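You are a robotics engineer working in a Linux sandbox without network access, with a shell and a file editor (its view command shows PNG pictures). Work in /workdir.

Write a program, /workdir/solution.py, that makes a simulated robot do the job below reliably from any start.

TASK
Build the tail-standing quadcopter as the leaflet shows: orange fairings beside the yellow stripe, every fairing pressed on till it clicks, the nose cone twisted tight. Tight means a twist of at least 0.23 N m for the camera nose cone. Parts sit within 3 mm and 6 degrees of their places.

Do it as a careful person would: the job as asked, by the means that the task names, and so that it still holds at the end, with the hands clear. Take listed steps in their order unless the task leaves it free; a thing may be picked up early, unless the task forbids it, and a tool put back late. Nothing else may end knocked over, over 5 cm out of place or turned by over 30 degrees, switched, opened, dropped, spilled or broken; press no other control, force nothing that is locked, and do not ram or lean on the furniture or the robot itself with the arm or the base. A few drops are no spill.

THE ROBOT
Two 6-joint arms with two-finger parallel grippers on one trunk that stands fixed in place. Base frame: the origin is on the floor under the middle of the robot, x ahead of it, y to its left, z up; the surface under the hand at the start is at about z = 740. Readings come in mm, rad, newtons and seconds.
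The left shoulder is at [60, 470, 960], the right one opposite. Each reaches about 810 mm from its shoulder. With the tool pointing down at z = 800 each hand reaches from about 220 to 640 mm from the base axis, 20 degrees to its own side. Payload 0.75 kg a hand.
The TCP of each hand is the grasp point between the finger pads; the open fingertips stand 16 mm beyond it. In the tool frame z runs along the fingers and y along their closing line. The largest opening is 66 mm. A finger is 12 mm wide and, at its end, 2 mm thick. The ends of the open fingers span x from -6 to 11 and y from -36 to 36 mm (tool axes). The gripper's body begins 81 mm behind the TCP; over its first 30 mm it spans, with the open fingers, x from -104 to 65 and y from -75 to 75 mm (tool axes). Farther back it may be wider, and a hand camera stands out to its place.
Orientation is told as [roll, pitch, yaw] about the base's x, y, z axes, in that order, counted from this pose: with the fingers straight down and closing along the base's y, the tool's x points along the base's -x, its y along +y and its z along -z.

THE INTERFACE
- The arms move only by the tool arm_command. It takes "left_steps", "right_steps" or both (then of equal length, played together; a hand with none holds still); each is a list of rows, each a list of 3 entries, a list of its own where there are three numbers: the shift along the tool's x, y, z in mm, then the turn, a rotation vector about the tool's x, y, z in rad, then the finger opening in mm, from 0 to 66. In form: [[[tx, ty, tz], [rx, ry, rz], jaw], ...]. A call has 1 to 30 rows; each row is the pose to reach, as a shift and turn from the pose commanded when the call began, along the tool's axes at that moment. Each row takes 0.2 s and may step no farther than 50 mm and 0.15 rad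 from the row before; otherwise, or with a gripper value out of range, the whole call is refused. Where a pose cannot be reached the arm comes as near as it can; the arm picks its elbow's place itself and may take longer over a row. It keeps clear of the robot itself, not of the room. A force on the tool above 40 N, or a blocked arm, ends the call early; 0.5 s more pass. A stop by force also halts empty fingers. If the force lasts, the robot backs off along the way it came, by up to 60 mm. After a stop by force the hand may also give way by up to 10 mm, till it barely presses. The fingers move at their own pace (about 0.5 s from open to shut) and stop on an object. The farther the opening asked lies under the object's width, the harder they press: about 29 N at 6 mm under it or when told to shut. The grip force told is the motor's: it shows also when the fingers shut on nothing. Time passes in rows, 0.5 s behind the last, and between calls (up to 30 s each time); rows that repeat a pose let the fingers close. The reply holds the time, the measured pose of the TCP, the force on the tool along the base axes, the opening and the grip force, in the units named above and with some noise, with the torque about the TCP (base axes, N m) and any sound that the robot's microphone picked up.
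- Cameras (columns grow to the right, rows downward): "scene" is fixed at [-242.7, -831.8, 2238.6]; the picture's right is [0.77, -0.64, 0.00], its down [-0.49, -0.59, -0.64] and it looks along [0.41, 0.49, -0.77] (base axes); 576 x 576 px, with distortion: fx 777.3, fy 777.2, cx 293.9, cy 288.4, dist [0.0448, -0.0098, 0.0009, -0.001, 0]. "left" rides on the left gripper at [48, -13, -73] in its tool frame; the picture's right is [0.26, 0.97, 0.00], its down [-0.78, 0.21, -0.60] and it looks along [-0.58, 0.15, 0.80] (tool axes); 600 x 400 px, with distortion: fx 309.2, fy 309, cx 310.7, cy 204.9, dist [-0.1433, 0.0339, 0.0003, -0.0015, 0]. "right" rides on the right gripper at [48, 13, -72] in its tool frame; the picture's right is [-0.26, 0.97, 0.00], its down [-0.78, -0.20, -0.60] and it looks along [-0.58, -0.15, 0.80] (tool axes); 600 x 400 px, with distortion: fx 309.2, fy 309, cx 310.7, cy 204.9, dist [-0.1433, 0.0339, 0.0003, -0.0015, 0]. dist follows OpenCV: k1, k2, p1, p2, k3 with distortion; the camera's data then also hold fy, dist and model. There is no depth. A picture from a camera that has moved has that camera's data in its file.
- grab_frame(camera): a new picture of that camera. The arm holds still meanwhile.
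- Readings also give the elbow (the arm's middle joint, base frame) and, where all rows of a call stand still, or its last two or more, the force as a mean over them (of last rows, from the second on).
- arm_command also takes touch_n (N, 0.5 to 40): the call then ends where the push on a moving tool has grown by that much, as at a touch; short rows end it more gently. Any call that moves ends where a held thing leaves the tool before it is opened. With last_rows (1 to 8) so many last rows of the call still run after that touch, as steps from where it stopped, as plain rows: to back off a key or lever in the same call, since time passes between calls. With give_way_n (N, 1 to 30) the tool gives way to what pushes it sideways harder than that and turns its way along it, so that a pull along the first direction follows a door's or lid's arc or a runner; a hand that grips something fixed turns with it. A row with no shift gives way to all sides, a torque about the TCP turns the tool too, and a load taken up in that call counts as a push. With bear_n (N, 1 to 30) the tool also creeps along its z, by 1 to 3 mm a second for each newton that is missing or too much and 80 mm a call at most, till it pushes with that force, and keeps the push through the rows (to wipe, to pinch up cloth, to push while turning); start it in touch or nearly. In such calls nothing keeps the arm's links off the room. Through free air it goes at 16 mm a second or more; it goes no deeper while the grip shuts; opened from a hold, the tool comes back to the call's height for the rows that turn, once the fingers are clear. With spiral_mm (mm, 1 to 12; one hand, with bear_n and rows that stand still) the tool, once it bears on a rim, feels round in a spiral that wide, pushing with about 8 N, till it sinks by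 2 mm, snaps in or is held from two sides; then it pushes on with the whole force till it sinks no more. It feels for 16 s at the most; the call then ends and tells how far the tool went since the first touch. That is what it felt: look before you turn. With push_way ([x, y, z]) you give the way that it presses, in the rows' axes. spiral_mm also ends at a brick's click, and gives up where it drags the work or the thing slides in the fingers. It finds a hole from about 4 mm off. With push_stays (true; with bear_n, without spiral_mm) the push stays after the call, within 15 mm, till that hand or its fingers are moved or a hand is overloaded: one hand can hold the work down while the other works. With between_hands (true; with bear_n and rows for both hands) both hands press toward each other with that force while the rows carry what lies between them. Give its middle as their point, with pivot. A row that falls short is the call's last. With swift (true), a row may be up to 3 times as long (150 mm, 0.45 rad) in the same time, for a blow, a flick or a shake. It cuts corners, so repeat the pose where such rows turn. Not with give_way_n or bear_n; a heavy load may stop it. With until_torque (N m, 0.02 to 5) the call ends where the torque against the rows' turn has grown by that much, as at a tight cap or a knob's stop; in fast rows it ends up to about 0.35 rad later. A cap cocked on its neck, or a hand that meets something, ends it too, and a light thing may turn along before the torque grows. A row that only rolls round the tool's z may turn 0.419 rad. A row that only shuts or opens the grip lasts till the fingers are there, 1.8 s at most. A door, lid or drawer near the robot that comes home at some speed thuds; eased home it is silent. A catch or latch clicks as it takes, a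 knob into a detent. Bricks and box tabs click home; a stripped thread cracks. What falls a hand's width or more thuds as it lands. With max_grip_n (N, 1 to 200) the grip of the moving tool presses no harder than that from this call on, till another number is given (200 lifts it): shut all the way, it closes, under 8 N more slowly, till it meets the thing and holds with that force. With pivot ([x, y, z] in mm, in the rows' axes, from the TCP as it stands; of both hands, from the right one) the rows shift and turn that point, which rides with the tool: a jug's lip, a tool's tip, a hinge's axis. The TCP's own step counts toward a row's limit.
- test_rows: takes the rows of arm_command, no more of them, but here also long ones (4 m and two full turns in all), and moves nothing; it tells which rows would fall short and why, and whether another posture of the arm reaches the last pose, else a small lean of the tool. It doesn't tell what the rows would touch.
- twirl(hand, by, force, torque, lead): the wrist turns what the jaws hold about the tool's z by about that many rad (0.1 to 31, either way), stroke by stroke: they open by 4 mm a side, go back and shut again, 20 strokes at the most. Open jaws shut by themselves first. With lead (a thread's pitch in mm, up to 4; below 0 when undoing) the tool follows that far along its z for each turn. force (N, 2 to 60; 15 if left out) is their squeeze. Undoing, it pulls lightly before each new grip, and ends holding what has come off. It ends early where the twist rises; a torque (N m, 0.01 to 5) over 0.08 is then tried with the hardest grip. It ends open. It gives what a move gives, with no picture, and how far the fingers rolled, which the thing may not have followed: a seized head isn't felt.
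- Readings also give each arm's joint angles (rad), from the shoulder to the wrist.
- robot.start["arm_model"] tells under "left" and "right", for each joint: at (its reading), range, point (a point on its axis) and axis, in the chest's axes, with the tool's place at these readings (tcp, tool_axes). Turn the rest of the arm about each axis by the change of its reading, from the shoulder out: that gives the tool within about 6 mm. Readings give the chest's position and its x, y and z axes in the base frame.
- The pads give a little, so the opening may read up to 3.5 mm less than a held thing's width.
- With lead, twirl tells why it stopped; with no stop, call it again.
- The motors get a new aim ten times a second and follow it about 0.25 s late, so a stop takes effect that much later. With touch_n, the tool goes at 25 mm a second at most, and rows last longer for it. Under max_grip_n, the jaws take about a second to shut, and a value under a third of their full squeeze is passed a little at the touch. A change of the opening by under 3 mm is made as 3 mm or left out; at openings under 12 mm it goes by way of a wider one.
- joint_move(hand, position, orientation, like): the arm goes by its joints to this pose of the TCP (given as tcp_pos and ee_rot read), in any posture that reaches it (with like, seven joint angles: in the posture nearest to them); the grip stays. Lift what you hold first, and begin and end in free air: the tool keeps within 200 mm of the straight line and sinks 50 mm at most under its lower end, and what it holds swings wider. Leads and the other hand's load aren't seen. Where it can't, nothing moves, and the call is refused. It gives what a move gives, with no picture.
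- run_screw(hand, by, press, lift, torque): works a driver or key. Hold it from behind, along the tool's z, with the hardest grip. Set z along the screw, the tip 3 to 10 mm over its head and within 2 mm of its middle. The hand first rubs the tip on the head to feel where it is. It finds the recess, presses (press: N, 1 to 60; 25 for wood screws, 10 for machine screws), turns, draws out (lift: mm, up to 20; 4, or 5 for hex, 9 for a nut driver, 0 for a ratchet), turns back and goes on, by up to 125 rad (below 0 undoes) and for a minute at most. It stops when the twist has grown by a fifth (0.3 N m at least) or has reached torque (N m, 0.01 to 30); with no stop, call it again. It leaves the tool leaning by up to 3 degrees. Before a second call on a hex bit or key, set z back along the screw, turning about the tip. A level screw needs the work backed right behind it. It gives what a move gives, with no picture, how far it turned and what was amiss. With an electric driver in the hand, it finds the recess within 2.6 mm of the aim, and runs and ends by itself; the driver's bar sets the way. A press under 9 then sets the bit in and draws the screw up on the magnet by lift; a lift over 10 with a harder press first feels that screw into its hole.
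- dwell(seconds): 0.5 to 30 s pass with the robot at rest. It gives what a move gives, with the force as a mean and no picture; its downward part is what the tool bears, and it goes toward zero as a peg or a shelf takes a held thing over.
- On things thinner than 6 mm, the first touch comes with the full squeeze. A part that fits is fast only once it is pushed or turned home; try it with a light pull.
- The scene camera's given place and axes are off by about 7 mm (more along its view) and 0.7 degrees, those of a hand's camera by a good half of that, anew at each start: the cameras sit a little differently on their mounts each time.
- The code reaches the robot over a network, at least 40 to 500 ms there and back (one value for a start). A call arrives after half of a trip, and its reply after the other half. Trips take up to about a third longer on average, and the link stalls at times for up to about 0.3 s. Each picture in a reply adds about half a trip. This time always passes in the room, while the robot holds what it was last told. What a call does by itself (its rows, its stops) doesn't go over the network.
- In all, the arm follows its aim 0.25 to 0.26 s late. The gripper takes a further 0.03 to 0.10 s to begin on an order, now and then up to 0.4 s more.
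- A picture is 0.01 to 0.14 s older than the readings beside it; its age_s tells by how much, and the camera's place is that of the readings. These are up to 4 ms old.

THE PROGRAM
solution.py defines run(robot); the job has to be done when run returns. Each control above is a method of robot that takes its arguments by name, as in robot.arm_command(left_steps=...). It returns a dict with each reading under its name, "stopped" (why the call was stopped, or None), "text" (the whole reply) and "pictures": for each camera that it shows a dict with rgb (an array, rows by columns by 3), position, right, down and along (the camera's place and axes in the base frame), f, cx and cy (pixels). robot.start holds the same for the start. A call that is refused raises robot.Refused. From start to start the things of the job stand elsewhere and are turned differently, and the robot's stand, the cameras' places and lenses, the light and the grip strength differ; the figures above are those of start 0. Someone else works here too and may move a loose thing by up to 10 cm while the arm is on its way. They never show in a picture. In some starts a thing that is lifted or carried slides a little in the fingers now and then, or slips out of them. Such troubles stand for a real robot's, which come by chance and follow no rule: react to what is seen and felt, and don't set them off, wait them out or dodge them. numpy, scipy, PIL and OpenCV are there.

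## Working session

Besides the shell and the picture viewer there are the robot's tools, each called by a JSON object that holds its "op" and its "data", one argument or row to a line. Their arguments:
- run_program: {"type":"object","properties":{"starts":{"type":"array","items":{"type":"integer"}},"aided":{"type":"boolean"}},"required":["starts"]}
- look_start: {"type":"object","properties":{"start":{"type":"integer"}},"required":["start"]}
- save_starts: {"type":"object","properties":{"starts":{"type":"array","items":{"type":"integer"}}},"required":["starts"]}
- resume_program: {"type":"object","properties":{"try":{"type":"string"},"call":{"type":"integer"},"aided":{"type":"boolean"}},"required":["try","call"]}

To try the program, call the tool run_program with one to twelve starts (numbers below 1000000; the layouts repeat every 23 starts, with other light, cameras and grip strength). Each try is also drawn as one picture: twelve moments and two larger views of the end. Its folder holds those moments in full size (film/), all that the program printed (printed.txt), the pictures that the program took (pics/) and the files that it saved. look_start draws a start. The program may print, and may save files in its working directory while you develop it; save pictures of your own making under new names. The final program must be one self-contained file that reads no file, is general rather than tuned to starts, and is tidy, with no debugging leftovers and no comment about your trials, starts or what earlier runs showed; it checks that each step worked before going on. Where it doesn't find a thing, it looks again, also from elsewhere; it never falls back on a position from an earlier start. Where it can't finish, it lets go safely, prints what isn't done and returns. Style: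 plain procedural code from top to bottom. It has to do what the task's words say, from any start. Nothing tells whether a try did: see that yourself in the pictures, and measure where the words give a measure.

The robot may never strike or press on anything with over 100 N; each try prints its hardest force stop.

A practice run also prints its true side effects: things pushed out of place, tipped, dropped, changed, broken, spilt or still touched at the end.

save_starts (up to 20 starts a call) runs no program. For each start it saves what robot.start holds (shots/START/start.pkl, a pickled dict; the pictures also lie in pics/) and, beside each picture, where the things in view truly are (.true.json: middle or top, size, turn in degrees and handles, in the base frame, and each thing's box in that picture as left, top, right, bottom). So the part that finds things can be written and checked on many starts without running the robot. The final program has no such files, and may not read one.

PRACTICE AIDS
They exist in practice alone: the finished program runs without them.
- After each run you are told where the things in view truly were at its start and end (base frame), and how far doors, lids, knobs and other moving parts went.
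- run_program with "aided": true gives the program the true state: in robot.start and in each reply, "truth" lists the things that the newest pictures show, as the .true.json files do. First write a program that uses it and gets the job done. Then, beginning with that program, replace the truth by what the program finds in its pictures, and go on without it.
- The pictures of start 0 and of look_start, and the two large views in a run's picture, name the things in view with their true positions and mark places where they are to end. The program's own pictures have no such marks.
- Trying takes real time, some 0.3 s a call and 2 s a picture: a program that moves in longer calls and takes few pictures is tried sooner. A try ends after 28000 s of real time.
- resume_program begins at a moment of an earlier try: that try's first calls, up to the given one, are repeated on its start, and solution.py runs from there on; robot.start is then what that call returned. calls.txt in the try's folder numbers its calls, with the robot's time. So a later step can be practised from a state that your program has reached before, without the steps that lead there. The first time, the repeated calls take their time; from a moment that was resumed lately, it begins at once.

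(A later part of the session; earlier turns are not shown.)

```bash
cd /workdir; cat src/task.py
```

```text
# ---------------------------------------------------------------- taking and fitting one part

def holding(hand):
    held = arms[hand]['held']
    return bool(held) and 0.6 * held['grasp']['width'] < arms[hand]['width'] < held['grasp']['width'] + 4


def slid_poses(view, shape, grip, others):
    """The few best fitting poses, in the tool's frame, that a part may have slid to between the fingers."""
    poses = [pose(TIP, Ry(tilt)) @ pose(-TIP) @ grip for tilt in np.arange(-1.5, 1.51, 0.05)]
    return scan(view, shape, poses, np.array([(x, 0, z) for x in range(-18, 19) for z in range(-18, 19)]), others)


def merit(fit):
    return fit['count'] * fit['share']


def colour_gain(view, kind, T, rival):
    """By what share of its outline a part at T covers its own colour better than at a rival pose."""
    worth = 2 * tints(view)[KINDS[kind]['tint']] - 1
    new, old = (cover(view, [(KINDS[kind]['shape'], place)]).astype(bool) & view['free'] for place in (T, rival))
    return (worth[new].sum() - worth[old].sum()) / max(old.sum(), 1)


def outdoes(view, kind, tool, fit, rival):
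    """Whether a fit in the tool's frame is to be believed before its rival.

    One that lies far off must fit the edges much better and the colour no worse, or the colour much better.
    The battery's lettering makes for false edges."""
    shift, angle = np.linalg.norm(gap(fit['T'], rival['T']).reshape(2, 3), axis=1)
    if shift < 2.5 and angle < 0.06:
        return fit['count'] > 1.2 * rival['count'] + 10
    ratio = merit(fit) / (merit(rival) + 1)
    if fit['share'] < 0.42 or ratio < 1.15:
        return False
    gain = colour_gain(view, kind, tool @ fit['T'], tool @ rival['T'])
    return gain > -0.06 if ratio > (2.2 if kind == 'battery' else 1.6) else gain > 0.2 and angle < 0.15


def regard_held(hand):
    """Measure how the held part sits in the fingers. Gives the picture.

    It may have sunk or, if it fits poorly, have slid in any way, but a partly hidden fairing shows too little to tell."""
    view, thing, tool = look(hand), arms[hand]['held'], tool_pose(hand)
    shape, grip = KINDS[thing['kind']]['shape'], thing['grip']
    local = dict(view, T=inv(tool) @ view['T'])
    others = [(body, inv(tool) @ T) for body, T in bodies_but(thing)]
    skew = max(abs(grip[1, 2]) - 0.06, 0)
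    spread = spread_about(TIP, grip, np.add([1.5, 0.6, 1.5, 0.015, 0.05, 0.015], skew * np.array([15, 8, 15, 0.6, 0.5, 0.6])))
    best = match(local, shape, grip, spread, others, (9, 7, 5, 4, 3, 2, 1.5))
    doubtful = shape is FAIRING and showing(local, shape, grip, others)[1] < 0.85 * showing(local, shape, grip, [])[1]
    starts = [] if doubtful else [pose(-depth * tool[2, :3] * [1, 0, 1]) @ grip for depth in range(3, 28, 3)]
    if starts and best['share'] < 0.9 * thing['clear']:
        starts += slid_poses(local, shape, grip, others)
    slid = [match(local, shape, start, spread, others, (6, 4, 3, 2, 1.5)) for start in starts]
    best = max([best] + [fit for fit in slid if outdoes(view, thing['kind'], tool, fit, best)], key=merit)
    note('held', thing['kind'], gap(inv(grip) @ best['T'], pose()), best['share'], best['count'])
    if best['share'] > 0.3:
        thing.update(grip=best['T'], T=tool @ best['T'], clear=max(best['share'], 0.9 * thing['clear']))
    return view


def withdraw(hand):
    start = tool_pose(hand)
    for _ in range(2):
        if glide(hand, backed(start, LOOK_BACK), 15.0):
            break


def let_go(hand, opening):
    """Open the fingers and draw them back."""
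    relax(hand)
    arms[hand]['held'] = None
    set_jaw(hand, opening)
    withdraw(hand)


def give_up_lost(hand):
    """The part has left the fingers: get clear and look for it."""
    thing, spot = arms[hand]['held'], tool_pose(hand)[:3, 3]
    note('LOST', thing['kind'], spot)
    print('A part (%s) is out of the %s hand before its time; looking for it.' % (thing['kind'], hand))
    let_go(hand, thing['grasp']['openings'][1])
    forget(thing)
    observe(look(hand))
    seek(thing['kind'], spot)


def sighted(hand, thing):
    """Take a picture of the thing that the hand is about to grip. Tells whether it was measured in it."""
    view = look(hand)
    if thing['seat'] is None or thing['seat'][0] == 'stand':
        for loose in things_of('stand') if thing['seat'] else [thing]:
            loose['clarity'] = 0.0
        observe(view)
    if thing['seat'] and remeasure(view, thing) is False and not thing['done']:
        forget(thing)
    if not is_known(thing) or thing['seen_in'] != view['number']:
        return False
    if thing['seat'] is None:
        reconsider(view, thing)
    if thing['kind'] == 'cone' and not thing['done'] and not is_lying(thing['T']):
        face_cone(view, thing)
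    return True


def approach(hand, thing, grasp, opening):
    """Bring the open fingers around a part, looking at it twice on the way. Tells whether they got there."""
    planned = thing['T']
    q = joints_for(hand, backed(thing['T'] @ grasp['T'], LOOK_BACK), 603.0)
    arms[hand]['jaw'] = 66.0
    if q is None or not (take_turn(hand) and travel(hand, q)):
        return False
    for distance in (40, 0):
        if not (sighted(hand, thing) or (distance == 0 and is_known(thing))):
            note('not sighted', thing['kind'])
            break
        goal, moved = thing['T'] @ grasp['T'], gap(thing['T'], planned)
        cost = station_cost(hand, goal, 8, opening, grasp['width'], surroundings(thing), slack=1.5)
        if np.linalg.norm(moved[:3]) > 25 or np.linalg.norm(moved[3:]) > 0.35 or cost == np.inf:
            note('replan', thing['kind'], moved, cost)
            break
        arms[hand]['jaw'] = opening
        if not glide(hand, backed(goal, distance) if distance else raised(goal, 5)):
            break
        if not distance and hover(hand, goal, TIP, lambda miss, k: np.abs(miss).max() < 1.1 + 0.2 * k, 5, 5.0):
            return True
    withdraw(hand)
    return False


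def squeezed(grip, kind, point):
    """A part's pose in the tool's frame after the shutting fingers have centred it and squared it, a round one half way."""
    if kind in ('wing', 'battery'):
        face = grip[:3, np.abs(grip[1, :2]).argmax()]
    else:
        face = unit([0, 1, 0] - 0.5 * grip[1, 2] * grip[:3, 2])
    grip = pose(TIP, turn(np.cross(face * np.sign(face[1]), [0, 1, 0]))) @ pose(-TIP) @ grip
    return pose((0, -apply(grip, point)[1], 0)) @ grip


def pick(move):
    """Grip a part and lift it clear. Tells whether it is held."""
    hand, thing, grasp = move['hand'], move['thing'], move['grasp']
    depth = depth_of(thing)
    if not approach(hand, thing, grasp, move['opening']):
        return False
    grip = squeezed(inv(tool_pose(hand)) @ thing['T'], thing['kind'], grasp['point'])
    set_jaw(hand, 0)
    note('gripped', thing['kind'], hand, arms[hand]['width'], world['reply'][hand + '_grasp_force'])
    if abs(arms[hand]['width'] - grasp['width']) > 4:
        let_go(hand, move['opening'])
        observe(look(hand))
        return False
    thing.update(grasp=grasp, grip=grip, seat=('hand', hand), clear=0.7, done=False)
    arms[hand]['held'] = thing
    glide(hand, raised(tool_pose(hand), depth + 22), 5.0)
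    if holding(hand):
        regard_held(hand)
    return holding(hand)


def tool_for(hand, seat, spin, height):
    """The tool pose that puts the held part at a height above its place in a seat, turned about its own axis by spin."""
    return raised(seat_pose(seat) @ pose(R=Rz(spin)), height) @ inv(arms[hand]['held']['grip'])


def foot_of(hand):
    thing = arms[hand]['held']
    return apply(tool_pose(hand) @ thing['grip'], FEET[thing['kind']])


def foot_offset(hand, seat):
    """From the place of the held part's foot in the seat to where it is."""
    return foot_of(hand) - apply(seat_pose(seat), FEET[arms[hand]['held']['kind']])


def regard_seat(hand, seat):
    """Measure the held part and, in the same picture, what it is to go into. Gives the picture."""
    view = regard_held(hand)
    if seat[0] in ('slot', 'bay', 'nose'):
        remeasure_fuselage(view)
    elif seat[0] in BEARERS:
        remeasure(view, bearer_of(seat))
    else:
        observe(view)
    return view


def station_for(hand, seat, solids):
    """Cost, turn and opening for placing the held part as it now sits in the fingers."""
    thing, (rim, _, free) = arms[hand]['held'], SEATS[seat[0]]
    grasp = dict(thing['grasp'], T=inv(thing['grip']))
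    return best_station(hand, thing['kind'], raised(seat_pose(seat), free), grasp, rim - free + 6, solids, 0.3, 0.7)


def placeable(hand, seat, spin, opening):
    thing, (rim, _, free) = arms[hand]['held'], SEATS[seat[0]]
    solids = surroundings(thing)
    if seat[0] == 'table' and gaps(balls_in(KINDS[thing['kind']]['shape'], seat_pose(seat)), solids).min() < 10:
        return False
    return station_cost(hand, tool_for(hand, seat, spin, free), rim - free + 3, opening, arms[hand]['width'], solids, slack=2.0) < np.inf


def come_over(hand, seat):
    """Carry the held part to where the camera sees it over a seat. Gives the turn and the opening for placing it, or None."""
    for _ in range(3):
        cost, spin, opening = station_for(hand, seat, surroundings(arms[hand]['held']))
        if cost == np.inf:
            note('no station')
            return None
        q = joints_for(hand, within_reach(hand, backed(tool_for(hand, seat, spin, CLEAR_HEIGHTS[seat[0]]), 42)), 603.0)
        if q is None or not travel(hand, q) or not holding(hand):
            return None
        regard_seat(hand, seat)
        if not seat_exists(seat):
            return None
        if placeable(hand, seat, spin, opening):
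            return spin, opening
        note('not placeable')
    return None


def rise_clear(hand, seat):
    """Lift the held part straight up, as far as it is lower than where it may be moved sideways over a seat."""
    lack = CLEAR_HEIGHTS[seat[0]] - foot_offset(hand, seat)[2]
    return lack < 0 or glide(hand, raised(tool_pose(hand), lack), 4.0)


def descend(hand, seat, height, step):
    """Lower the held part step by step to a height above its place. Gives how far it lags if it is held up, else 0."""
    expected = foot_offset(hand, seat)[2]
    while foot_offset(hand, seat)[2] > height + 0.7:
        depth = min(step, foot_offset(hand, seat)[2] - height + 1)
        expected -= depth
        if not ease(hand, (0, 0, -depth)):
            break
        if foot_offset(hand, seat)[2] - expected > 4.5:
            return foot_offset(hand, seat)[2] - expected
    return 0.0


def lined_up(miss, tries):
    """Whether a foot that hovers over a seat is well aimed at it, has dipped into it already, or is held up above it."""
    return miss[2] < -5 or (np.hypot(*miss[:2]) < 0.45 + 0.06 * tries and miss[2] < 3) or (miss[2] > 6 and tries > 0)


def enter(hand, seat, spin, opening):
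    """Bring the held part's foot into the mouth of a seat, trying around if it lands on the rim. Tells whether it is in.

    A fairing all but touches the wing's tip, so it comes down a little farther out."""
    thing = arms[hand]['held']
    rim, inside, _ = SEATS[seat[0]]
    outward, rise = (3.5, 6.0) if seat[0] == 'cap' else (0.0, 10.0)
    shy = pose(outward * unit((seat_pose(seat) - world['fuselage'])[:3, 3] * [1, 1, 0]))
    spot, high = 0, True
    world['entered'].add(seat)
    for _ in range(10):
        if high and not (rise_clear(hand, seat) and glide(hand, shy @ tool_for(hand, seat, spin, CLEAR_HEIGHTS[seat[0]]))):
            return False
        aside = 0.5 * np.sqrt(int(spot)) * Rz(2.4 * int(spot))[:, 0]
        goal = pose(aside) @ tool_for(hand, seat, spin, rim + 3)
        if glide(hand, raised(shy @ goal if high else goal, rise - 1)):
            if hover(hand, goal, apply(thing['grip'], FEET[thing['kind']]), lined_up, 8, rise):
                descend(hand, seat, inside - 1, 8.0)
        if not holding(hand):
            return False
        regard_seat(hand, seat)
        if not seat_exists(seat):
            return False
        miss = foot_offset(hand, seat)
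        note('probe', seat, spot, miss @ seat_pose(seat)[:3, :3], world['reply'][hand + '_wrist_force'])
        if miss[2] < inside and np.hypot(*miss[:2]) < (5 if seat[0] in ('ring', 'stand') else 3):
            return True
        spot += 1 if np.hypot(*(miss - aside)[:2]) < 0.9 else 0.5
        high = miss[2] > rim + 6
        glide(hand, raised(tool_pose(hand), max(rim + 4 - miss[2], 3)), 4.0)
        if not placeable(hand, seat, spin, opening):
            note('not placeable')
            break
    return False


def centre_ring(hand, seat):
    """A wing has play in its slot, and a motor passes between the jig's posts only with the ring brought to their middle.

    A ring that is far out catches beside a post, so the motor draws it across on a rising way. Tells whether the way is free."""
    across = world['jig'][:3, :3] @ Rz(world['stripe'] + DIAGONALS[seat[1]])[:, 1]

    def way_to_middle():
        return (world['jig'][:3, 3] - foot_of(hand)) @ across * across

    for tries in range(6):
        off = np.linalg.norm(way_to_middle())
        note('ring off', -way_to_middle() @ across, foot_offset(hand, seat)[2])
        if off < 1.3 or foot_offset(hand, seat)[2] > SEATS['ring'][0] - 1:
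            break
        if off < 3.2:
            ease(hand, way_to_middle())
        else:
            for height, share in ((12, 0), (19 + min(tries, 3), 1), (13, 1)):
                glide(hand, pose(share * way_to_middle() + [0, 0, height - foot_offset(hand, seat)[2]]) @ tool_pose(hand), 2.0)
                note('   drawn', -way_to_middle() @ across, foot_offset(hand, seat)[2])
        regard_held(hand)
    wing = bearer_of(seat)
    wing['T'] = turned(wing['T'], bearing(apply(inv(wing['T']), foot_of(hand))))
    return np.linalg.norm(way_to_middle()) < 2.8 or foot_offset(hand, seat)[2] < 8


def lead_down(hand, seat, opening):
    """Lead the part on down, a wing or the battery as far as the fingers have good room. Tells whether it may be let go."""
    arm, free = arms[hand], SEATS[seat[0]][2]
    solids, home = surroundings(arm['held']), raised(tool_pose(hand), -foot_offset(hand, seat)[2])
    height = free
    if seat[0] in ('slot', 'bay'):
        limit = station_cost(hand, raised(home, free), 0, opening, arm['width'], solids) + 0.5
        while height > 4 and station_cost(hand, raised(home, height - 8), 0, opening, arm['width'], solids) < limit:
            height -= 4
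    for _ in range(3):
        if seat[0] == 'ring' and not centre_ring(hand, seat):
            break
        lag = descend(hand, seat, height, 12.0)
        if foot_offset(hand, seat)[2] < free + 2.5:
            return True
        note('held up', foot_offset(hand, seat), lag)
        if not (lag and holding(hand) and ease(hand, (0, 0, lag))):
            break
    return False


def has_snapped():
    return 'snap' in world['heard'] or 'click' in world['heard']


def press(hand):
    """Push the held fairing down, ever harder, till it is heard to snap on. Tells whether it did."""
    base, point = arms[hand]['aim'].copy(), arms[hand]['held']['grip'][:3, 3]
    for force in (12, 18, 23, 28, 32):
        if has_snapped() or not bear(hand, force, point, base):
            break
        note('press', force, world['heard'][:30], world['reply'][hand + '_wrist_force'])
    relax(hand)
    return has_snapped()


def insert(hand, seat, spin, opening):
    """Bring the held part as far into a seat as the hand is to take it, starting afresh if it sticks. Tells whether it is there."""
    for _ in range(3):
        if not enter(hand, seat, spin, opening):
            break
        if lead_down(hand, seat, opening) and (seat[0] != 'cap' or press(hand)):
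            return True
        if not (holding(hand) and rise_clear(hand, seat)):
            break
        regard_seat(hand, seat)
        if not (seat_exists(seat) and placeable(hand, seat, spin, opening)):
            break
    return False


def set_down(hand, seat, spin, opening):
    """Stand or lay the held part on the table and look how it came to rest."""
    thing = arms[hand]['held']
    if not (glide(hand, tool_for(hand, seat, spin, 15)) and glide(hand, tool_for(hand, seat, spin, 4), 3.0)
            and ease(hand, (0, 0, -foot_offset(hand, seat)[2] - 2))):
        return False
    thing.update(T=tool_pose(hand) @ thing['grip'] @ pose(R=Rz(-spin)), seat=None)
    thing['T'] = flattened(thing)
    let_go(hand, opening)
    observe(look(hand))
    return True


def fit_in(hand, seat, spin, opening):
    """Put the held part into a seat, let go and check that it is home. The cone is first turned onto its thread."""
    thing = arms[hand]['held']
    world['heard'] = ''
    if not insert(hand, seat, spin, opening):
        if holding(hand) and seat_exists(seat):
            rise_clear(hand, seat)
        return False
    note('release', seat, foot_offset(hand, seat))
    thing.update(T=raised(seat_pose(seat) @ pose(R=Rz(spin)), 3 * (seat[0] == 'nose')), seat=seat)
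    if seat[0] == 'nose':
        turn_cone(hand, thing, CLOCKWISE, FIRST_TURN)
    let_go(hand, opening)
    view = inspect(hand, thing, look(hand))
    thing['done'] = seat[0] == 'cap' or is_home(thing)
    if view is None and seat[0] != 'cap':
        forget(thing)
        seek(thing['kind'], seat_pose(seat)[:3, 3])
    note('fitted', seat, view is not None, thing['done'], gap(thing['T'], seat_pose(seat)))
    return True


def place(hand, seat):
    """Carry the held part to a seat and leave it there. Tells whether it was let go."""
    station = come_over(hand, seat)
    return station is not None and (set_down if seat[0] == 'table' else fit_in)(hand, seat, *station)


def set_aside(hand):
    """Put the held part in the nearest free place: upright or, failing that, as it hangs in the fingers."""
    thing, tool = arms[hand]['held'], tool_pose(hand)
    solids, best = surroundings(thing), (np.inf, None)
    for rest in (None, resting(KINDS[thing['kind']]['shape'], (tool @ thing['grip'])[2, :3])):
        for stop, cost in stopovers(thing['kind'], rest, solids):
            cost += np.linalg.norm((seat_pose(stop) - tool)[:3, 3]) / 300
            if cost < best[0]:
                best = min(best, (cost + station_for(hand, stop, solids)[0], stop), key=lambda entry: entry[0])
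        if best[1]:
            note('set aside', best[1], best[0])
            place(hand, best[1])
            return


def carry_out(move):
    """Make one move. Whatever goes wrong, the hand ends empty and the list of things is up to date."""
    hand, thing = move['hand'], move['thing']
    note('MOVE', thing['kind'], hand, move['seat'], move['cost'], np.degrees(np.arccos(-move['grasp']['T'][2, 2])), thing['T'][:3, 3])
    if not (pick(move) and place(hand, move['seat'])):
        thing['misses'].append(move['hold'])
    for slack in SLACKS:
        if holding(hand):
            world['slack'] = max(world['slack'], slack)
            set_aside(hand)
    if arms[hand]['held']:
        give_up_lost(hand)


# ---------------------------------------------------------------- twisting the nose cone

# Readings of the twist, in N m; the joints' friction makes up to 0.2 of them.
TIGHT_TWIST, SURE_TWIST = 0.45, 0.72
CONE_WIDTH, CONE_PUSH, THREAD_DROP, FIRST_TURN, UNDOING_TURN = 54.5, 7.0, 1.5, 0.3, 2.0
CLOCKWISE, ANTICLOCKWISE = -1, 1


def plan_stroke(cone, way):
    """The hand, first grasp and length of the best stroke that the cone can be given this way round, or None."""
    solids, step, best = surroundings(cone), np.pi / 36, (-np.inf, None)
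    for hand, lean in itertools.product(HANDS, (33, 40, 46, 52)):
        outward = bearing(cone['T'][:3, 3] - arms[hand]['shoulder']) - bearing(cone['T'][:3, 0])
        grasps = pinch((0, 0, 19), outward + way * np.arange(-14, 15) * step, [lean], CONE_WIDTH, (66, 66))
        costs = [station_cost(hand, cone['T'] @ grasp['T'], 10, 66, CONE_WIDTH, solids) for grasp in grasps]
        for first, count in itertools.product(range(17), range(4, 13)):
            worth = 0.5 * count - max(costs[first:first + count + 1])
            if worth > best[0]:
                best = worth, (hand, grasps[first], count * step)
    return best[1]


def turn_cone(hand, cone, way, length):
    """Shut the fingers on the cone and turn it till it resists. Gives the greatest twist that was felt.

    The cone is pushed down all the while, so that it stays on its neck where the thread doesn't hold it."""
    set_jaw(hand, 0)
    start, axis, twist = tool_pose(hand), cone['T'][:3, 3], 0.0
    angles = way * np.arange(0.04, length, 0.04)
    path = [joints_for(hand, pose(axis + [0, 0, THREAD_DROP * angle], Rz(angle)) @ pose(-axis) @ start, 604.5) for angle in angles]
    path = list(itertools.takewhile(lambda q: q is not None, path))
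    aims = [aim + push_lead(hand, q, TIP, CONE_PUSH) for aim, q in zip(aims_for(hand, path, arms[hand]['q']), path)]
    bear(hand, CONE_PUSH, TIP, arms[hand]['aim'].copy())
    while aims and twist < SURE_TWIST and abs(arms[hand]['width'] - CONE_WIDTH) < 4:
        count = 1 if twist > TIGHT_TWIST else 2
        if not play(hand, aims[:count], hold=2):
            break
        aims, twist = aims[count:], max(twist, world['reply'][hand + '_moment'][2])
        note('twist', np.degrees(gap(tool_pose(hand), start)[5]), world['reply'][hand + '_moment'][2], world['heard'][:30])
    cone.update(T=turned(cone['T'], gap(tool_pose(hand), start)[5]), faced=False)
    return twist


def lens_bearing(cone):
    """How far the cone's lens is turned from the stripe."""
    return bearing((inv(world['fuselage']) @ cone['T'])[:3, 0])


def stroke(cone, way, longest=FULL):
    """Give the cone one stroke and look whether it still sits on its neck. Gives the twist that was felt."""
    plan, twist = daring(plan_stroke, cone, way), 0.0
    if plan is None:
        return twist
    hand, grasp, length = plan
    if approach(hand, cone, grasp, 66):
        twist = turn_cone(hand, cone, way, min(length, longest))
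        let_go(hand, 66)
    if inspect(hand, cone, look(hand)) is None:
        forget(cone)
        seek('cone', cone['T'][:3, 3])
    cone['done'] = is_known(cone) and not is_cocked(cone['T'])
    note('stroke', hand, twist, np.degrees(lens_bearing(cone)), cone['T'][2, 3] - world['jig'][2, 3], cone['done'])
    return twist


def tighten(cone):
    """Twist the cone stroke by stroke till it stops against a twist well over the one that is asked. Tells whether it did."""
    for _ in range(6):
        before = cone['T']
        twist = stroke(cone, CLOCKWISE)
        if not cone['done']:
            break
        if twist > TIGHT_TWIST:
            find_lens(cone)
            if twist > SURE_TWIST or abs(gap(cone['T'], before)[5]) < 0.1:
                return True
    return False


def is_askew(cone):
    """Whether the tightened cone's lens has ended beside the stripe instead of over it."""
    return abs(lens_bearing(cone)) > (0.09 if cone['faced'] else 0.5)


def loosen(cone):
    """Turn the cone back till it is well off its thread, so that it can be lifted alone and set on afresh."""
    tight, undone = dict(cone), 0.0
    for _ in range(5):
        before = cone['T']
        stroke(cone, ANTICLOCKWISE, max(UNDOING_TURN + 0.1 - undone, 0.4))
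        undone += gap(cone['T'], before)[5]
        if cone['done'] and undone > UNDOING_TURN:
            measured = find_lens(cone) and tight['faced']
            cone['done'] = measured and abs(gap(cone['T'], tight['T'])[5]) < QUARTER_TURN + 0.2
        if not cone['done']:
            return


# ---------------------------------------------------------------- the job

MOST_MISSES = 8


def daring(plan, *things):
    """The move that a plan gives with the usual room around the hand or, failing that, with less."""
    for slack in SLACKS:
        world['slack'] = slack
        move = plan(*things)
        if move:
            return move
    world['slack'] = 0.0
    return None


def make_room():
    """Before anything is built, set the parts in the open that the quadcopter would shut in."""
    for _ in range(8):
        world['slack'] = 0.0
        thing = shut_in_part()
        move = thing and daring(plan_clearing, thing)
        if not move:
            return
        carry_out(move)


def open_steps():
    return [(kind, seat) for kind, seat in steps() if not (thing_at(*seat) and thing_at(*seat)['done'])]


def plan_filling(things, seat):
    kind = things[0]['kind']
    placing = placings(kind, seat, holds_for(kind, 'standing'), surroundings(thing_at(*seat)), 0.3)
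    return placing and (plan_move(things, seat, placing) or plan_clearing(things[0]))


def plan_step(kind, seat):
    """The next move toward filling a seat, or None. Parts that have fallen over are stood up first."""
    for thing in loose_parts():
        move = is_lying(thing['T']) and len(thing['misses']) < MOST_MISSES and daring(plan_clearing, thing)
        if move:
            return move
    filled_seats = [earlier for _, earlier in steps()[:steps().index((kind, seat))]]
    spare = [thing for thing in things_of(kind) if thing['seat'] not in filled_seats and not is_lying(thing['T'])]
    spare = [thing for thing in spare if thing['seat'] == seat] or spare
    spare = [thing for thing in spare if len(thing['misses']) < MOST_MISSES]
    near = [thing for thing in loose_parts() if np.linalg.norm((thing['T'] - seat_pose(seat))[:2, 3]) < 150]
    return spare and (daring(plan_filling, spare, seat) or cheapest_move(map(plan_clearing, near)))


def advance(kind, seat):
    """Make one move toward filling a seat. Tells whether there is hope for it."""
    move = plan_step(kind, seat)
    if move:
        carry_out(move)
        return True
    lacking = missing(kind)
    seek(kind, world['jig'][:3, 3])
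    return missing(kind) < lacking


def fill_seats():
    """Do the leaflet's steps in their order. Tells whether every part is in its place."""
    for _ in range(70):
        if not (open_steps() and advance(*open_steps()[0])):
            break
        stage()
    return not open_steps()


def build():
    """Fit all parts and tighten the nose cone. Gives a list of what isn't done."""
    stage()
    make_room()
    for tries_left in (2, 1, 0):
        if not fill_seats():
            break
        cone = thing_at('nose', 0)
        if tighten(cone):
            if not is_askew(cone):
                return []
            if not tries_left:
                return ["nose cone's lens over the stripe"]
            loosen(cone)
    return ['%s in %s %d' % (kind, *seat) for kind, seat in open_steps()] + ['nose cone twisted tight']


def run(robot):
    undone = build() if get_ready(robot) else ['the whole job, as the jig with the fuselage was not found']
    for hand in HANDS:
        park(hand)
    print('Not done: ' + '; '.join(undone) if undone else 'The quadcopter is built.')
```

```bash
cd /workdir; cat src/watch.py; cat t73.py
```

```text
# ---------------------------------------------------------------- keeping track of things

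def rest_of(thing):
    return max(KINDS[thing['kind']]['rests'], key=lambda rest: rest[2, :3] @ thing['T'][2, :3])


def flattened(thing):
    """A thing's pose, put back on the table's level."""
    level = levelled(thing['T'] @ inv(rest_of(thing)))
    level[2, 3] = world['jig'][2, 3]
    return level @ rest_of(thing)


def motors_on_stand():
    return [thing for thing in things_of('motor') if thing['seat'] and thing['seat'][0] == 'stand']


def fits(fit):
    return fit['share'] > 0.3 and fit['colour'] > 0.4 and fit['share'] + fit['colour'] > 1.05


def shifts_within(reach):
    return np.array(list(itertools.product(range(-reach, reach + 1), range(-reach, reach + 1), (-1.2, 0, 1.2))))


def measure_loose(view, thing, others):
    """The best fit of a thing on the table at or near its known pose; lettering and shadows make for false fits nearby."""
    kind, shape, T = thing['kind'], KINDS[thing['kind']]['shape'], flattened(thing)
    spin = 0.005 if kind == 'cone' and not is_lying(T) else 0.1
    fit = measure(view, kind, T, others, 4.0, spin)
    if fit['share'] > 0.7 or sharpness(view, T) < 0.7 or kind == 'leaflet':
        return fit
    angles = np.arange(-0.4, 0.41, 0.05) if kind in ('battery', 'wing') or is_lying(T) else [0]
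    starts = scan(view, shape, [turned(T, angle, middle_of(shape)) for angle in angles], shifts_within(12), others)
    return max([fit] + [measure(view, kind, start, others, 1.5, 0.4 * spin) for start in starts], key=evidence)


def recheck(view, thing):
    """Measure a thing on the table anew if the picture is clear enough for that, and forget it if it isn't there."""
    kind, others = thing['kind'], bodies_but(thing)
    pixels, shown = showing(view, KINDS[kind]['shape'], thing['T'], others)
    if shown < (0.6 if kind == 'leaflet' else 0.3) or sharpness(view, thing['T']) < 0.3:
        return
    clear = clarity(view, thing['T'], shown)
    gone = shown > 0.5 and colour_share(view, kind, pixels) < 0.2
    if clear > 0.6 * min(thing['clarity'], 1.0):
        fit = measure_loose(view, thing, others)
        note('recheck', kind, gap(fit['T'], thing['T'])[[0, 1, 2, 5]], clear, fit['share'], fit['colour'], shown)
        gone = not fits(fit) and (gone or (clear > 0.3 and (shown > 0.6 or fit['colour'] < 0.3)))
        if fits(fit):
            thing.update(T=fit['T'], seen_in=view['number'], fit=fit, clarity=clear)
            for motor in motors_on_stand() if kind == 'stand' else ():
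                motor['T'] = seat_pose(motor['seat'])
    if gone:
        note('gone', kind, thing['T'][:3, 3], clear)
        forget(thing, *(motors_on_stand() if kind == 'stand' else ()))


def reconsider(view, thing):
    """A thing whose edges fit poorly may have fallen over, and a fallen fairing is much like a standing one:
    take the pose that fits clearly better, if there is one."""
    old, fairing = thing['fit'], KINDS[thing['kind']]['shape'] is FAIRING
    fit = best_guess(view, thing['kind'], bodies_but(thing)) if (old['shown'] > 0.6 if fairing else old['share'] < 0.6) else None
    if fit and np.linalg.norm((fit['T'] - thing['T'])[:2, 3]) < 90 and evidence(fit) > 1.25 * evidence(old) + 10:
        if fit['share'] + fit['colour'] > old['share'] + old['colour'] - 0.05 and (fit['share'] > 0.6 or not fairing):
            note('reconsidered', thing['kind'], gap(fit['T'], thing['T']))
            thing.update(T=fit['T'], fit=fit)


def facing(eye, T):
    """How squarely the lens of a cone at T is seen from a place."""
    lens = T @ LENS
    return unit(eye - lens[:3, 3]) @ lens[:3, 2]


def lens_roughness(view, detail, T, others):
    """The picture's detail where the lens of a cone at T would be, or nan where that can't be seen face on."""
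    points = apply(T @ LENS, [(r * np.cos(a + r), r * np.sin(a + r), 0.3) for r in (1.5, 3.5, 5.5, 7) for a in np.arange(12) * np.pi / 6])
    pixels = pixels_of(view, points)
    seen = in_picture(view, pixels) & ~hidden(points, view['T'][:3, 3], others)
    if facing(view['T'][:3, 3], T) < 0.62 or seen.mean() < 0.8:
        return np.nan
    return np.median(sample(detail, pixels[None, seen]))


def face_cone(view, cone):
    """Only its lens, the one rough spot on the smooth dome, tells how the cone is turned. Tells whether it was seen face on.

    A turn that was measured face on gives way to a poorer measurement only if the lens is seen not to be there."""
    others, scale, light = bodies_but(cone), sharpness(view, cone['T'] @ LENS), np.log(view['rgb'].mean(2) + 4)
    detail = np.abs(cv2.GaussianBlur(light, (0, 0), 0.7 * scale) - cv2.GaussianBlur(light, (0, 0), 1.6 * scale))
    poses = [cone['T'] @ pose(R=Rz(angle)) for angle in np.arange(60) * np.pi / 30]
    rough = np.array([lens_roughness(view, detail, T, others) for T in poses])
    seen, absent = (rough > 0.048).any(), rough[0] < 0.03
    if not (seen or absent):
        return False
    starts = (np.nanargmax(rough) + np.arange(-6, 7)) % 60 if seen else np.flatnonzero(np.isnan(rough))[::2]
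    starts = [k for k in starts if not rough[k] < 0.6 * np.nanmax(rough)]
    T = max((measure(view, 'cone', poses[k], others, 0.5, 0.1) for k in starts), key=evidence)['T']
    faced = seen and facing(view['T'][:3, 3], T) > 0.8
    if faced or absent or not cone['faced']:
        cone.update(T=T, faced=faced)
    note('lens', seen, np.degrees(bearing(T[:3, 0])), facing(view['T'][:3, 3], T))
    return faced


def is_cocked(T):
    return T[2, 2] < np.cos(0.06)


def measure_cone(view, T, others):
    """The best fit of the cone on its neck, turned as at T: upright or, if that is clearly better, cocked on the neck's rim."""
    upright = raised(world['fuselage'], SHOULDER_RING) @ pose(R=Rz(bearing((inv(world['fuselage']) @ T)[:3, 0])))
    best = max((measure(view, 'cone', raised(upright, height), others, 0.8, 0.005, 1.0) for height in (0.5, 2.5)), key=evidence)
    if best['share'] > 0.6:
        return best
    starts = [raised(upright, 4) @ pose(R=turn(Rz(heading)[:, 0] * 0.13)) for heading in np.arange(8) * np.pi / 4]
    fit = max((measure(view, 'cone', start, others, 1.5, 0.005, 1.5, 0.04) for start in starts + [T]), key=evidence)
    return fit if is_cocked(fit['T']) and fit['share'] > 0.45 and fit['count'] > 1.3 * best['count'] else best


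def measure_seated(view, kind, seat, T, others):
    """The best fit of a part in a seat: near T, swung as far as a wing's play allows, or as high as it may have stuck."""
    if kind == 'cone':
        return measure_cone(view, T, others)
    shift, spin = dict(slot=(0.5, 0.025), bay=(0.6, 0.02), stand=(2.0, 0)).get(seat[0], (1.5, 0))
    best = measure(view, kind, T, others, shift, spin, 1.0)
    for swing in np.arange(-0.09, 0.1, 0.03) if seat[0] == 'slot' else ():
        fit = measure(view, kind, turned(seat_pose(seat), swing), others, shift, spin, 1.0)
        if fit['count'] > 1.1 * best['count'] + 3:
            best = fit
    if seat[0] == 'stand' and best['share'] < 0.6:
        starts = scan(view, MOTOR, [T], shifts_within(8), others)
        best = max([best] + [measure(view, kind, start, others, 1.5, 0, 1.0) for start in starts], key=evidence)
    for height in np.arange(4, SEATS[seat[0]][0] + 2, 4) if best['share'] < 0.6 else ():
        fit = measure(view, kind, raised(seat_pose(seat), height), others, shift, spin, 2.0)
        if fit['share'] > best['share'] + 0.15 and fit['count'] > best['count']:
            best = fit
    return best


def least_shown(kind):
    """How much of a seated part must show for it to be judged; motors and the battery are mostly sunk in their seats."""
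    return dict(motor=0.15, battery=0.12).get(kind, 0.3)


def is_home(thing):
    return not is_cocked(thing['T']) if thing['kind'] == 'cone' else gap(thing['T'], seat_pose(thing['seat']))[2] < 2


def remeasure(view, thing):
    """Measure a seated part anew. Tells whether it is there, or gives None if the picture can't tell."""
    others = bodies_but(thing)
    if showing(view, KINDS[thing['kind']]['shape'], thing['T'], others)[1] < least_shown(thing['kind']):
        return None
    fit = measure_seated(view, thing['kind'], thing['seat'], thing['T'], others)
    there = fit['share'] > 0.38 and (fits(fit) or fit['share'] > 0.6)
    if there:
        thing.update(T=fit['T'], seen_in=view['number'])
    return there


def remeasure_fuselage(view):
    """The fuselage has a little play in the jig, so its place is taken anew from every close picture."""
    guess = nudged(world['fuselage'], 0.3 * gap(world['jig'] @ pose(R=Rz(world['stripe'])), world['fuselage']))
    top = np.eye(6)
    top[:3, 3:] = np.cross([0, 0, FUSELAGE_TOP], np.eye(3)).T
    spread = top @ np.diag([0.5, 0.5, 0.25, 0.001, 0.001, 0.01]) ** 2 @ top.T
    fit = match(view, FUSELAGE, guess, spread, bodies_but(), (4, 3, 2, 1.5))
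    note('fuselage', apply(fit['T'], [0, 0, FUSELAGE_TOP]) - apply(world['jig'], [0, 0, FUSELAGE_TOP]), fit['share'], fit['count'])
    if fit['share'] > 0.5 and fit['count'] > 60:
        world['fuselage'] = fit['T']


def discover_seated(view, kind, seat):
    """Add the part that the picture shows in a seat that was thought to be empty, if there is one."""
    T, others = seat_pose(seat), bodies_but()
    if sharpness(view, T) > 0.8 and showing(view, KINDS[kind]['shape'], T, others)[1] > 1.6 * least_shown(kind):
        fit = measure_seated(view, kind, seat, T, others)
        if fit['share'] > 0.45 and (kind == 'motor' or fit['colour'] > 0.7):
            thing = add_thing(kind, fit['T'], seat)
            thing['done'] = seat[0] not in ('stand', 'cap') and is_home(thing)


def observe(view):
    """Bring the list of things up to date with a picture."""
    for thing in sorted(world['things'], key=lambda thing: -sharpness(view, thing['T'])):
        if thing['seat'] is None and (view['camera'] in HANDS or thing['clarity'] < 0.3):
            recheck(view, thing)
    for kind in list(KINDS)[1:]:
        for seat in vacant_seats(kind):
            if missing(kind) and (seat[0] == 'stand' or seat in world['entered']):
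                discover_seated(view, kind, seat)
        while missing(kind) and discover(view, kind):
            pass


def take_turn(hand):
    """Get the other arm out of the way."""
    return park(other(hand))


def outlooks(point, distance, hands, shape=None, T=None, others=()):
    """Postures from which a hand's camera sees a point, or the body around it: the easy and unhindered ones first."""
    solids, found = surroundings(), []
    for hand in hands:
        outward = bearing(point - arms[hand]['shoulder'])
        for swing, dip in itertools.product((0, -0.45, 0.45, -0.9, 0.9), (1.05, 0.85, 0.65, 0.45)):
            tool = viewpoint(hand, point, outward + swing, dip, distance)
            q = joints_for(hand, tool, 598.0)
            if q is not None and tool[2, 3] > world['jig'][2, 3] + 90:
                points = point[None] if shape is None else apply(T, shape['stuffing'][::5])
                blocked = hidden(points, (tool @ camera_mount(hand))[:3, 3], bodies_but() if shape is None else others).mean()
                cost = strain(q) + 3 * crowding(hand, q, 66, solids) + 5 * blocked + (dip - 0.85) ** 2 + 0.3 * swing ** 2
                if cost < np.inf:
                    found.append((cost + 1.0 * (hand != hands[0]), hand, q))
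    return [entry[1:] for entry in sorted(found, key=lambda entry: entry[0])]


def look_from(hand, q):
    """A picture from this posture with the fingers out of the way, or None."""
    if not arms[hand]['held']:
        arms[hand]['jaw'] = 66.0
    return look(hand) if take_turn(hand) and travel(hand, q) else None


def nearest_hands(point):
    return sorted(HANDS, key=lambda hand: np.linalg.norm(point - arms[hand]['shoulder']))


def look_over(point, distance=330.0, choice=0):
    """Look at a place on the table with the nearer hand, and note what is there."""
    found = outlooks(np.array([point[0], point[1], world['jig'][2, 3] + 20]), distance, nearest_hands(np.r_[point[:2], 0]))
    view = look_from(*found[choice % len(found)]) if found else None
    if view:
        observe(view)


def hints(kind):
    """Places at which the scene camera, with both arms out of the way, shows something like a thing of this kind."""
    if not (park('left') and park('right')):
        return []
    view, places = look('scene'), []
    observe(view)
    for _, T in search(view, kind, KINDS[kind]['rests'], bodies_but()) if missing(kind) else ():
        place = apply(T, middle_of(KINDS[kind]['shape']))
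        if all(np.linalg.norm(place - known) > 70 for known in places):
            places.append(place)
    return places[:3]


def seek(kind, near):
    """Look for the missing things of a kind: near a place, where the scene camera hints at them, and then all over the table."""
    places = sorted(itertools.product((350, 530, 700), range(-450, 451, 180)), key=lambda place: np.linalg.norm(near[:2] - place))
    if missing(kind):
        look_over(near, 250.0)
    hinted = hints(kind) if missing(kind) else []
    stops = [(place, 230.0, choice) for choice in (0, 5) for place in hinted] + [(near, 230.0, 5)]
    for stop in stops + [(place, 330.0, 0) for place in places] + [(place, 240.0, 6) for place in places]:
        if missing(kind):
            look_over(*stop)


def inspect(hand, thing, view):
    """The picture in which a seated part is found: this one or, if it leaves doubt, one from a better place. Else None."""
    if remeasure(view, thing):
        return view
    shape = KINDS[thing['kind']]['shape']
    middle = apply(thing['T'], middle_of(shape))
    for hand, q in outlooks(middle, 180.0, (hand, other(hand)), shape, thing['T'], bodies_but(thing))[:7:3]:
        view = look_from(hand, q)
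        if view and remeasure(view, thing):
            return view
    return None


def find_lens(cone):
    """Look at the seated cone from one side after another till its lens is seen face on. Tells whether it was."""
    found = outlooks(apply(cone['T'], middle_of(CONE)), 190.0, HANDS, CONE, cone['T'], bodies_but(cone))
    for _ in range(min(3, len(found))):
        square = [facing((tool_at(hand, q) @ camera_mount(hand))[:3, 3], cone['T']) for hand, q in found]
        view = look_from(*found.pop(np.argmax(np.minimum(square, 0.9))))
        if view and remeasure(view, cone) and face_cone(view, cone):
            return True
    return False


# ---------------------------------------------------------------- getting ready

def jig_candidates(view):
    return [T for _, T in search(view, 'jig', KINDS['jig']['rests'], [])[:5]] if view else []


def place_jig(T):
    world['first_jig'] = world['jig'] = pose([*T[:2, 3], TABLE_HEIGHT], levelled(T)[:3, :3])


def find_jig():
    """Find the jig with the scene camera or, failing that, with the hands' cameras from high above the table."""
    view = look('scene')
    for T in jig_candidates(view):
        fit = max((measure(view, 'jig', T @ pose(R=Rz(yaw)), (), 5.0, 0.1) for yaw in np.arange(-3, 4) * np.pi / 14), key=evidence)
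        note('scene jig', fit['T'][:3, 3], bearing(fit['T'][:3, 0]), fit['share'])
        if fit['share'] > 0.45 and fit['count'] > 500:
            place_jig(fit['T'])
            observe(view)
            return True
    for hand, q in outlooks(np.array([np.mean(TABLE_X), 0, TABLE_HEIGHT + 120]), 380.0, HANDS)[::3]:
        view = look_from(hand, q)
        for T in jig_candidates(view):
            place_jig(T)
            if sight_jig(view):
                observe(view)
                park(hand)
                observe(look('scene'))
                return True
        place_jig(pose())
    return False


def stripe_votes(view):
    """For each quarter turn of the fuselage, how well the picture shows the yellow stripe where it would then be."""
    votes = []
    for k in range(4):
        points = apply(world['jig'] @ pose(R=Rz(k * QUARTER_TURN)), [(-28.5, y, z) for y in (-3, 3) for z in range(76, 123, 5)])
        pixels = pixels_of(view, points)
        seen = pixels[in_picture(view, pixels) & ~hidden(points, view['T'][:3, 3], [(JIG, world['jig'])], 0.4)].round().astype(int)
        votes.append((2 * tints(view)['yellow'][seen[:, 1], seen[:, 0]] - 1).sum())
    return np.array(votes)


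def learn_arm(hand):
    """Look at the jig from the postures that tell most about this arm's errors. Gives the votes for the stripe, or None."""
    tried, votes = [], []
    solids = surroundings()
    while len(votes) < 8 and len(tried) < 14:
        target = world['jig'][:3, 3] + [0, 0, 100]
        outward, best = bearing(target - arms[hand]['shoulder']), (-np.inf,)
        choices = ((-0.8, -0.4, 0, 0.4, 0.8), (0.45, 0.7, 0.95), (190, 240), (-1.2, -0.6, 0, 0.6, 1.2))
        for choice in itertools.product(*choices if votes else ((0, -0.3, 0.3), (0.7, 0.9), (240, 290), (0,))):
            tool = viewpoint(hand, target, outward + choice[0], *choice[1:])
            q = joints_for(hand, tool, 595.0)
            if q is not None and choice not in tried and q[4] > 0.25 and tool[2, 3] > target[2] + 75:
                gain = np.linalg.slogdet(jig_spread(hand, q))[1] if votes else 0
                if gain > best[0] and gaps(balls_of(hand, q, 66), solids).min() > 25:
                    best = gain, choice, q
        if len(best) == 1:
            break
        tried.append(best[1])
        view = look_from(hand, best[2])
        if view and sight_jig(view):
            votes.append(stripe_votes(view))
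    return np.sum(votes, 0) if len(votes) >= 5 else None


def get_ready(robot):
    """Find the jig, learn both arms' errors on it, and find the parts. Tells whether the work can begin."""
    begin(robot)
    for hand in HANDS:
        arms[hand]['rest'] = rest_posture(hand, np.array(robot.start['pictures']['scene']['position']))
        drive(hand, [arms[hand]['q'] - [0, 0.15, 0, 0, 0, 0], arms[hand]['rest']])
    if not find_jig():
        return False
    votes = np.zeros(4)
    for hand in HANDS[::-1]:
        seen = learn_arm(hand)
        if seen is None:
            return False
        votes += seen
        side = np.sign(arms[hand]['shoulder'][1])
        for x, y in ((600, 130), (430, 200), (560, 350)):
            look_over((x, side * y))
    note('stripe', votes)
    world['stripe'] = votes.argmax() * QUARTER_TURN
    world['fuselage'] = world['jig'] @ pose(R=Rz(world['stripe']))
    world['ready'] = True
    for kind in list(KINDS)[1:]:
        seek(kind, (things_of('stand')[0]['T'] if kind == 'motor' and things_of('stand') else world['jig'])[:3, 3])
    return True
import pickle,numpy as np
np.set_printoptions(suppress=True,linewidth=200)
o=pickle.load(open('/workdir/h6_0.pkl','rb'))+pickle.load(open('/workdir/h6_1.pkl','rb'))
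bad=lambda x:x[0]=='060_start265' and x[1]>520
for lo,hi in ((0,0.8),(0.8,1.2),(1.2,9)):
    a=np.array([x[3:] for x in o if x[2]=='None' and not bad(x) and lo<x[4]<=hi],float); m=~np.isnan(a).any(1); print(lo,len(a),m.sum()); a=a[m]
    for name,v in (('foot chroma',a[:,2]),('top chroma',a[:,4]),('ratio',(a[:,2]+10)/(a[:,4]+10)),('B ratio',a[:,3]/a[:,5])): print('  ',name,np.percentile(v,[0,1,5,50,90,95,99,100]).round(2))
for x in o:
    if (bad(x) and x[1]>600 and x[2]!='hand') or (x[2]=='None' and x[4]>0.8 and (x[5]+10)/(x[7]+10)>0.8): print(x[:3],np.array(x[3:],float).round(2))
```

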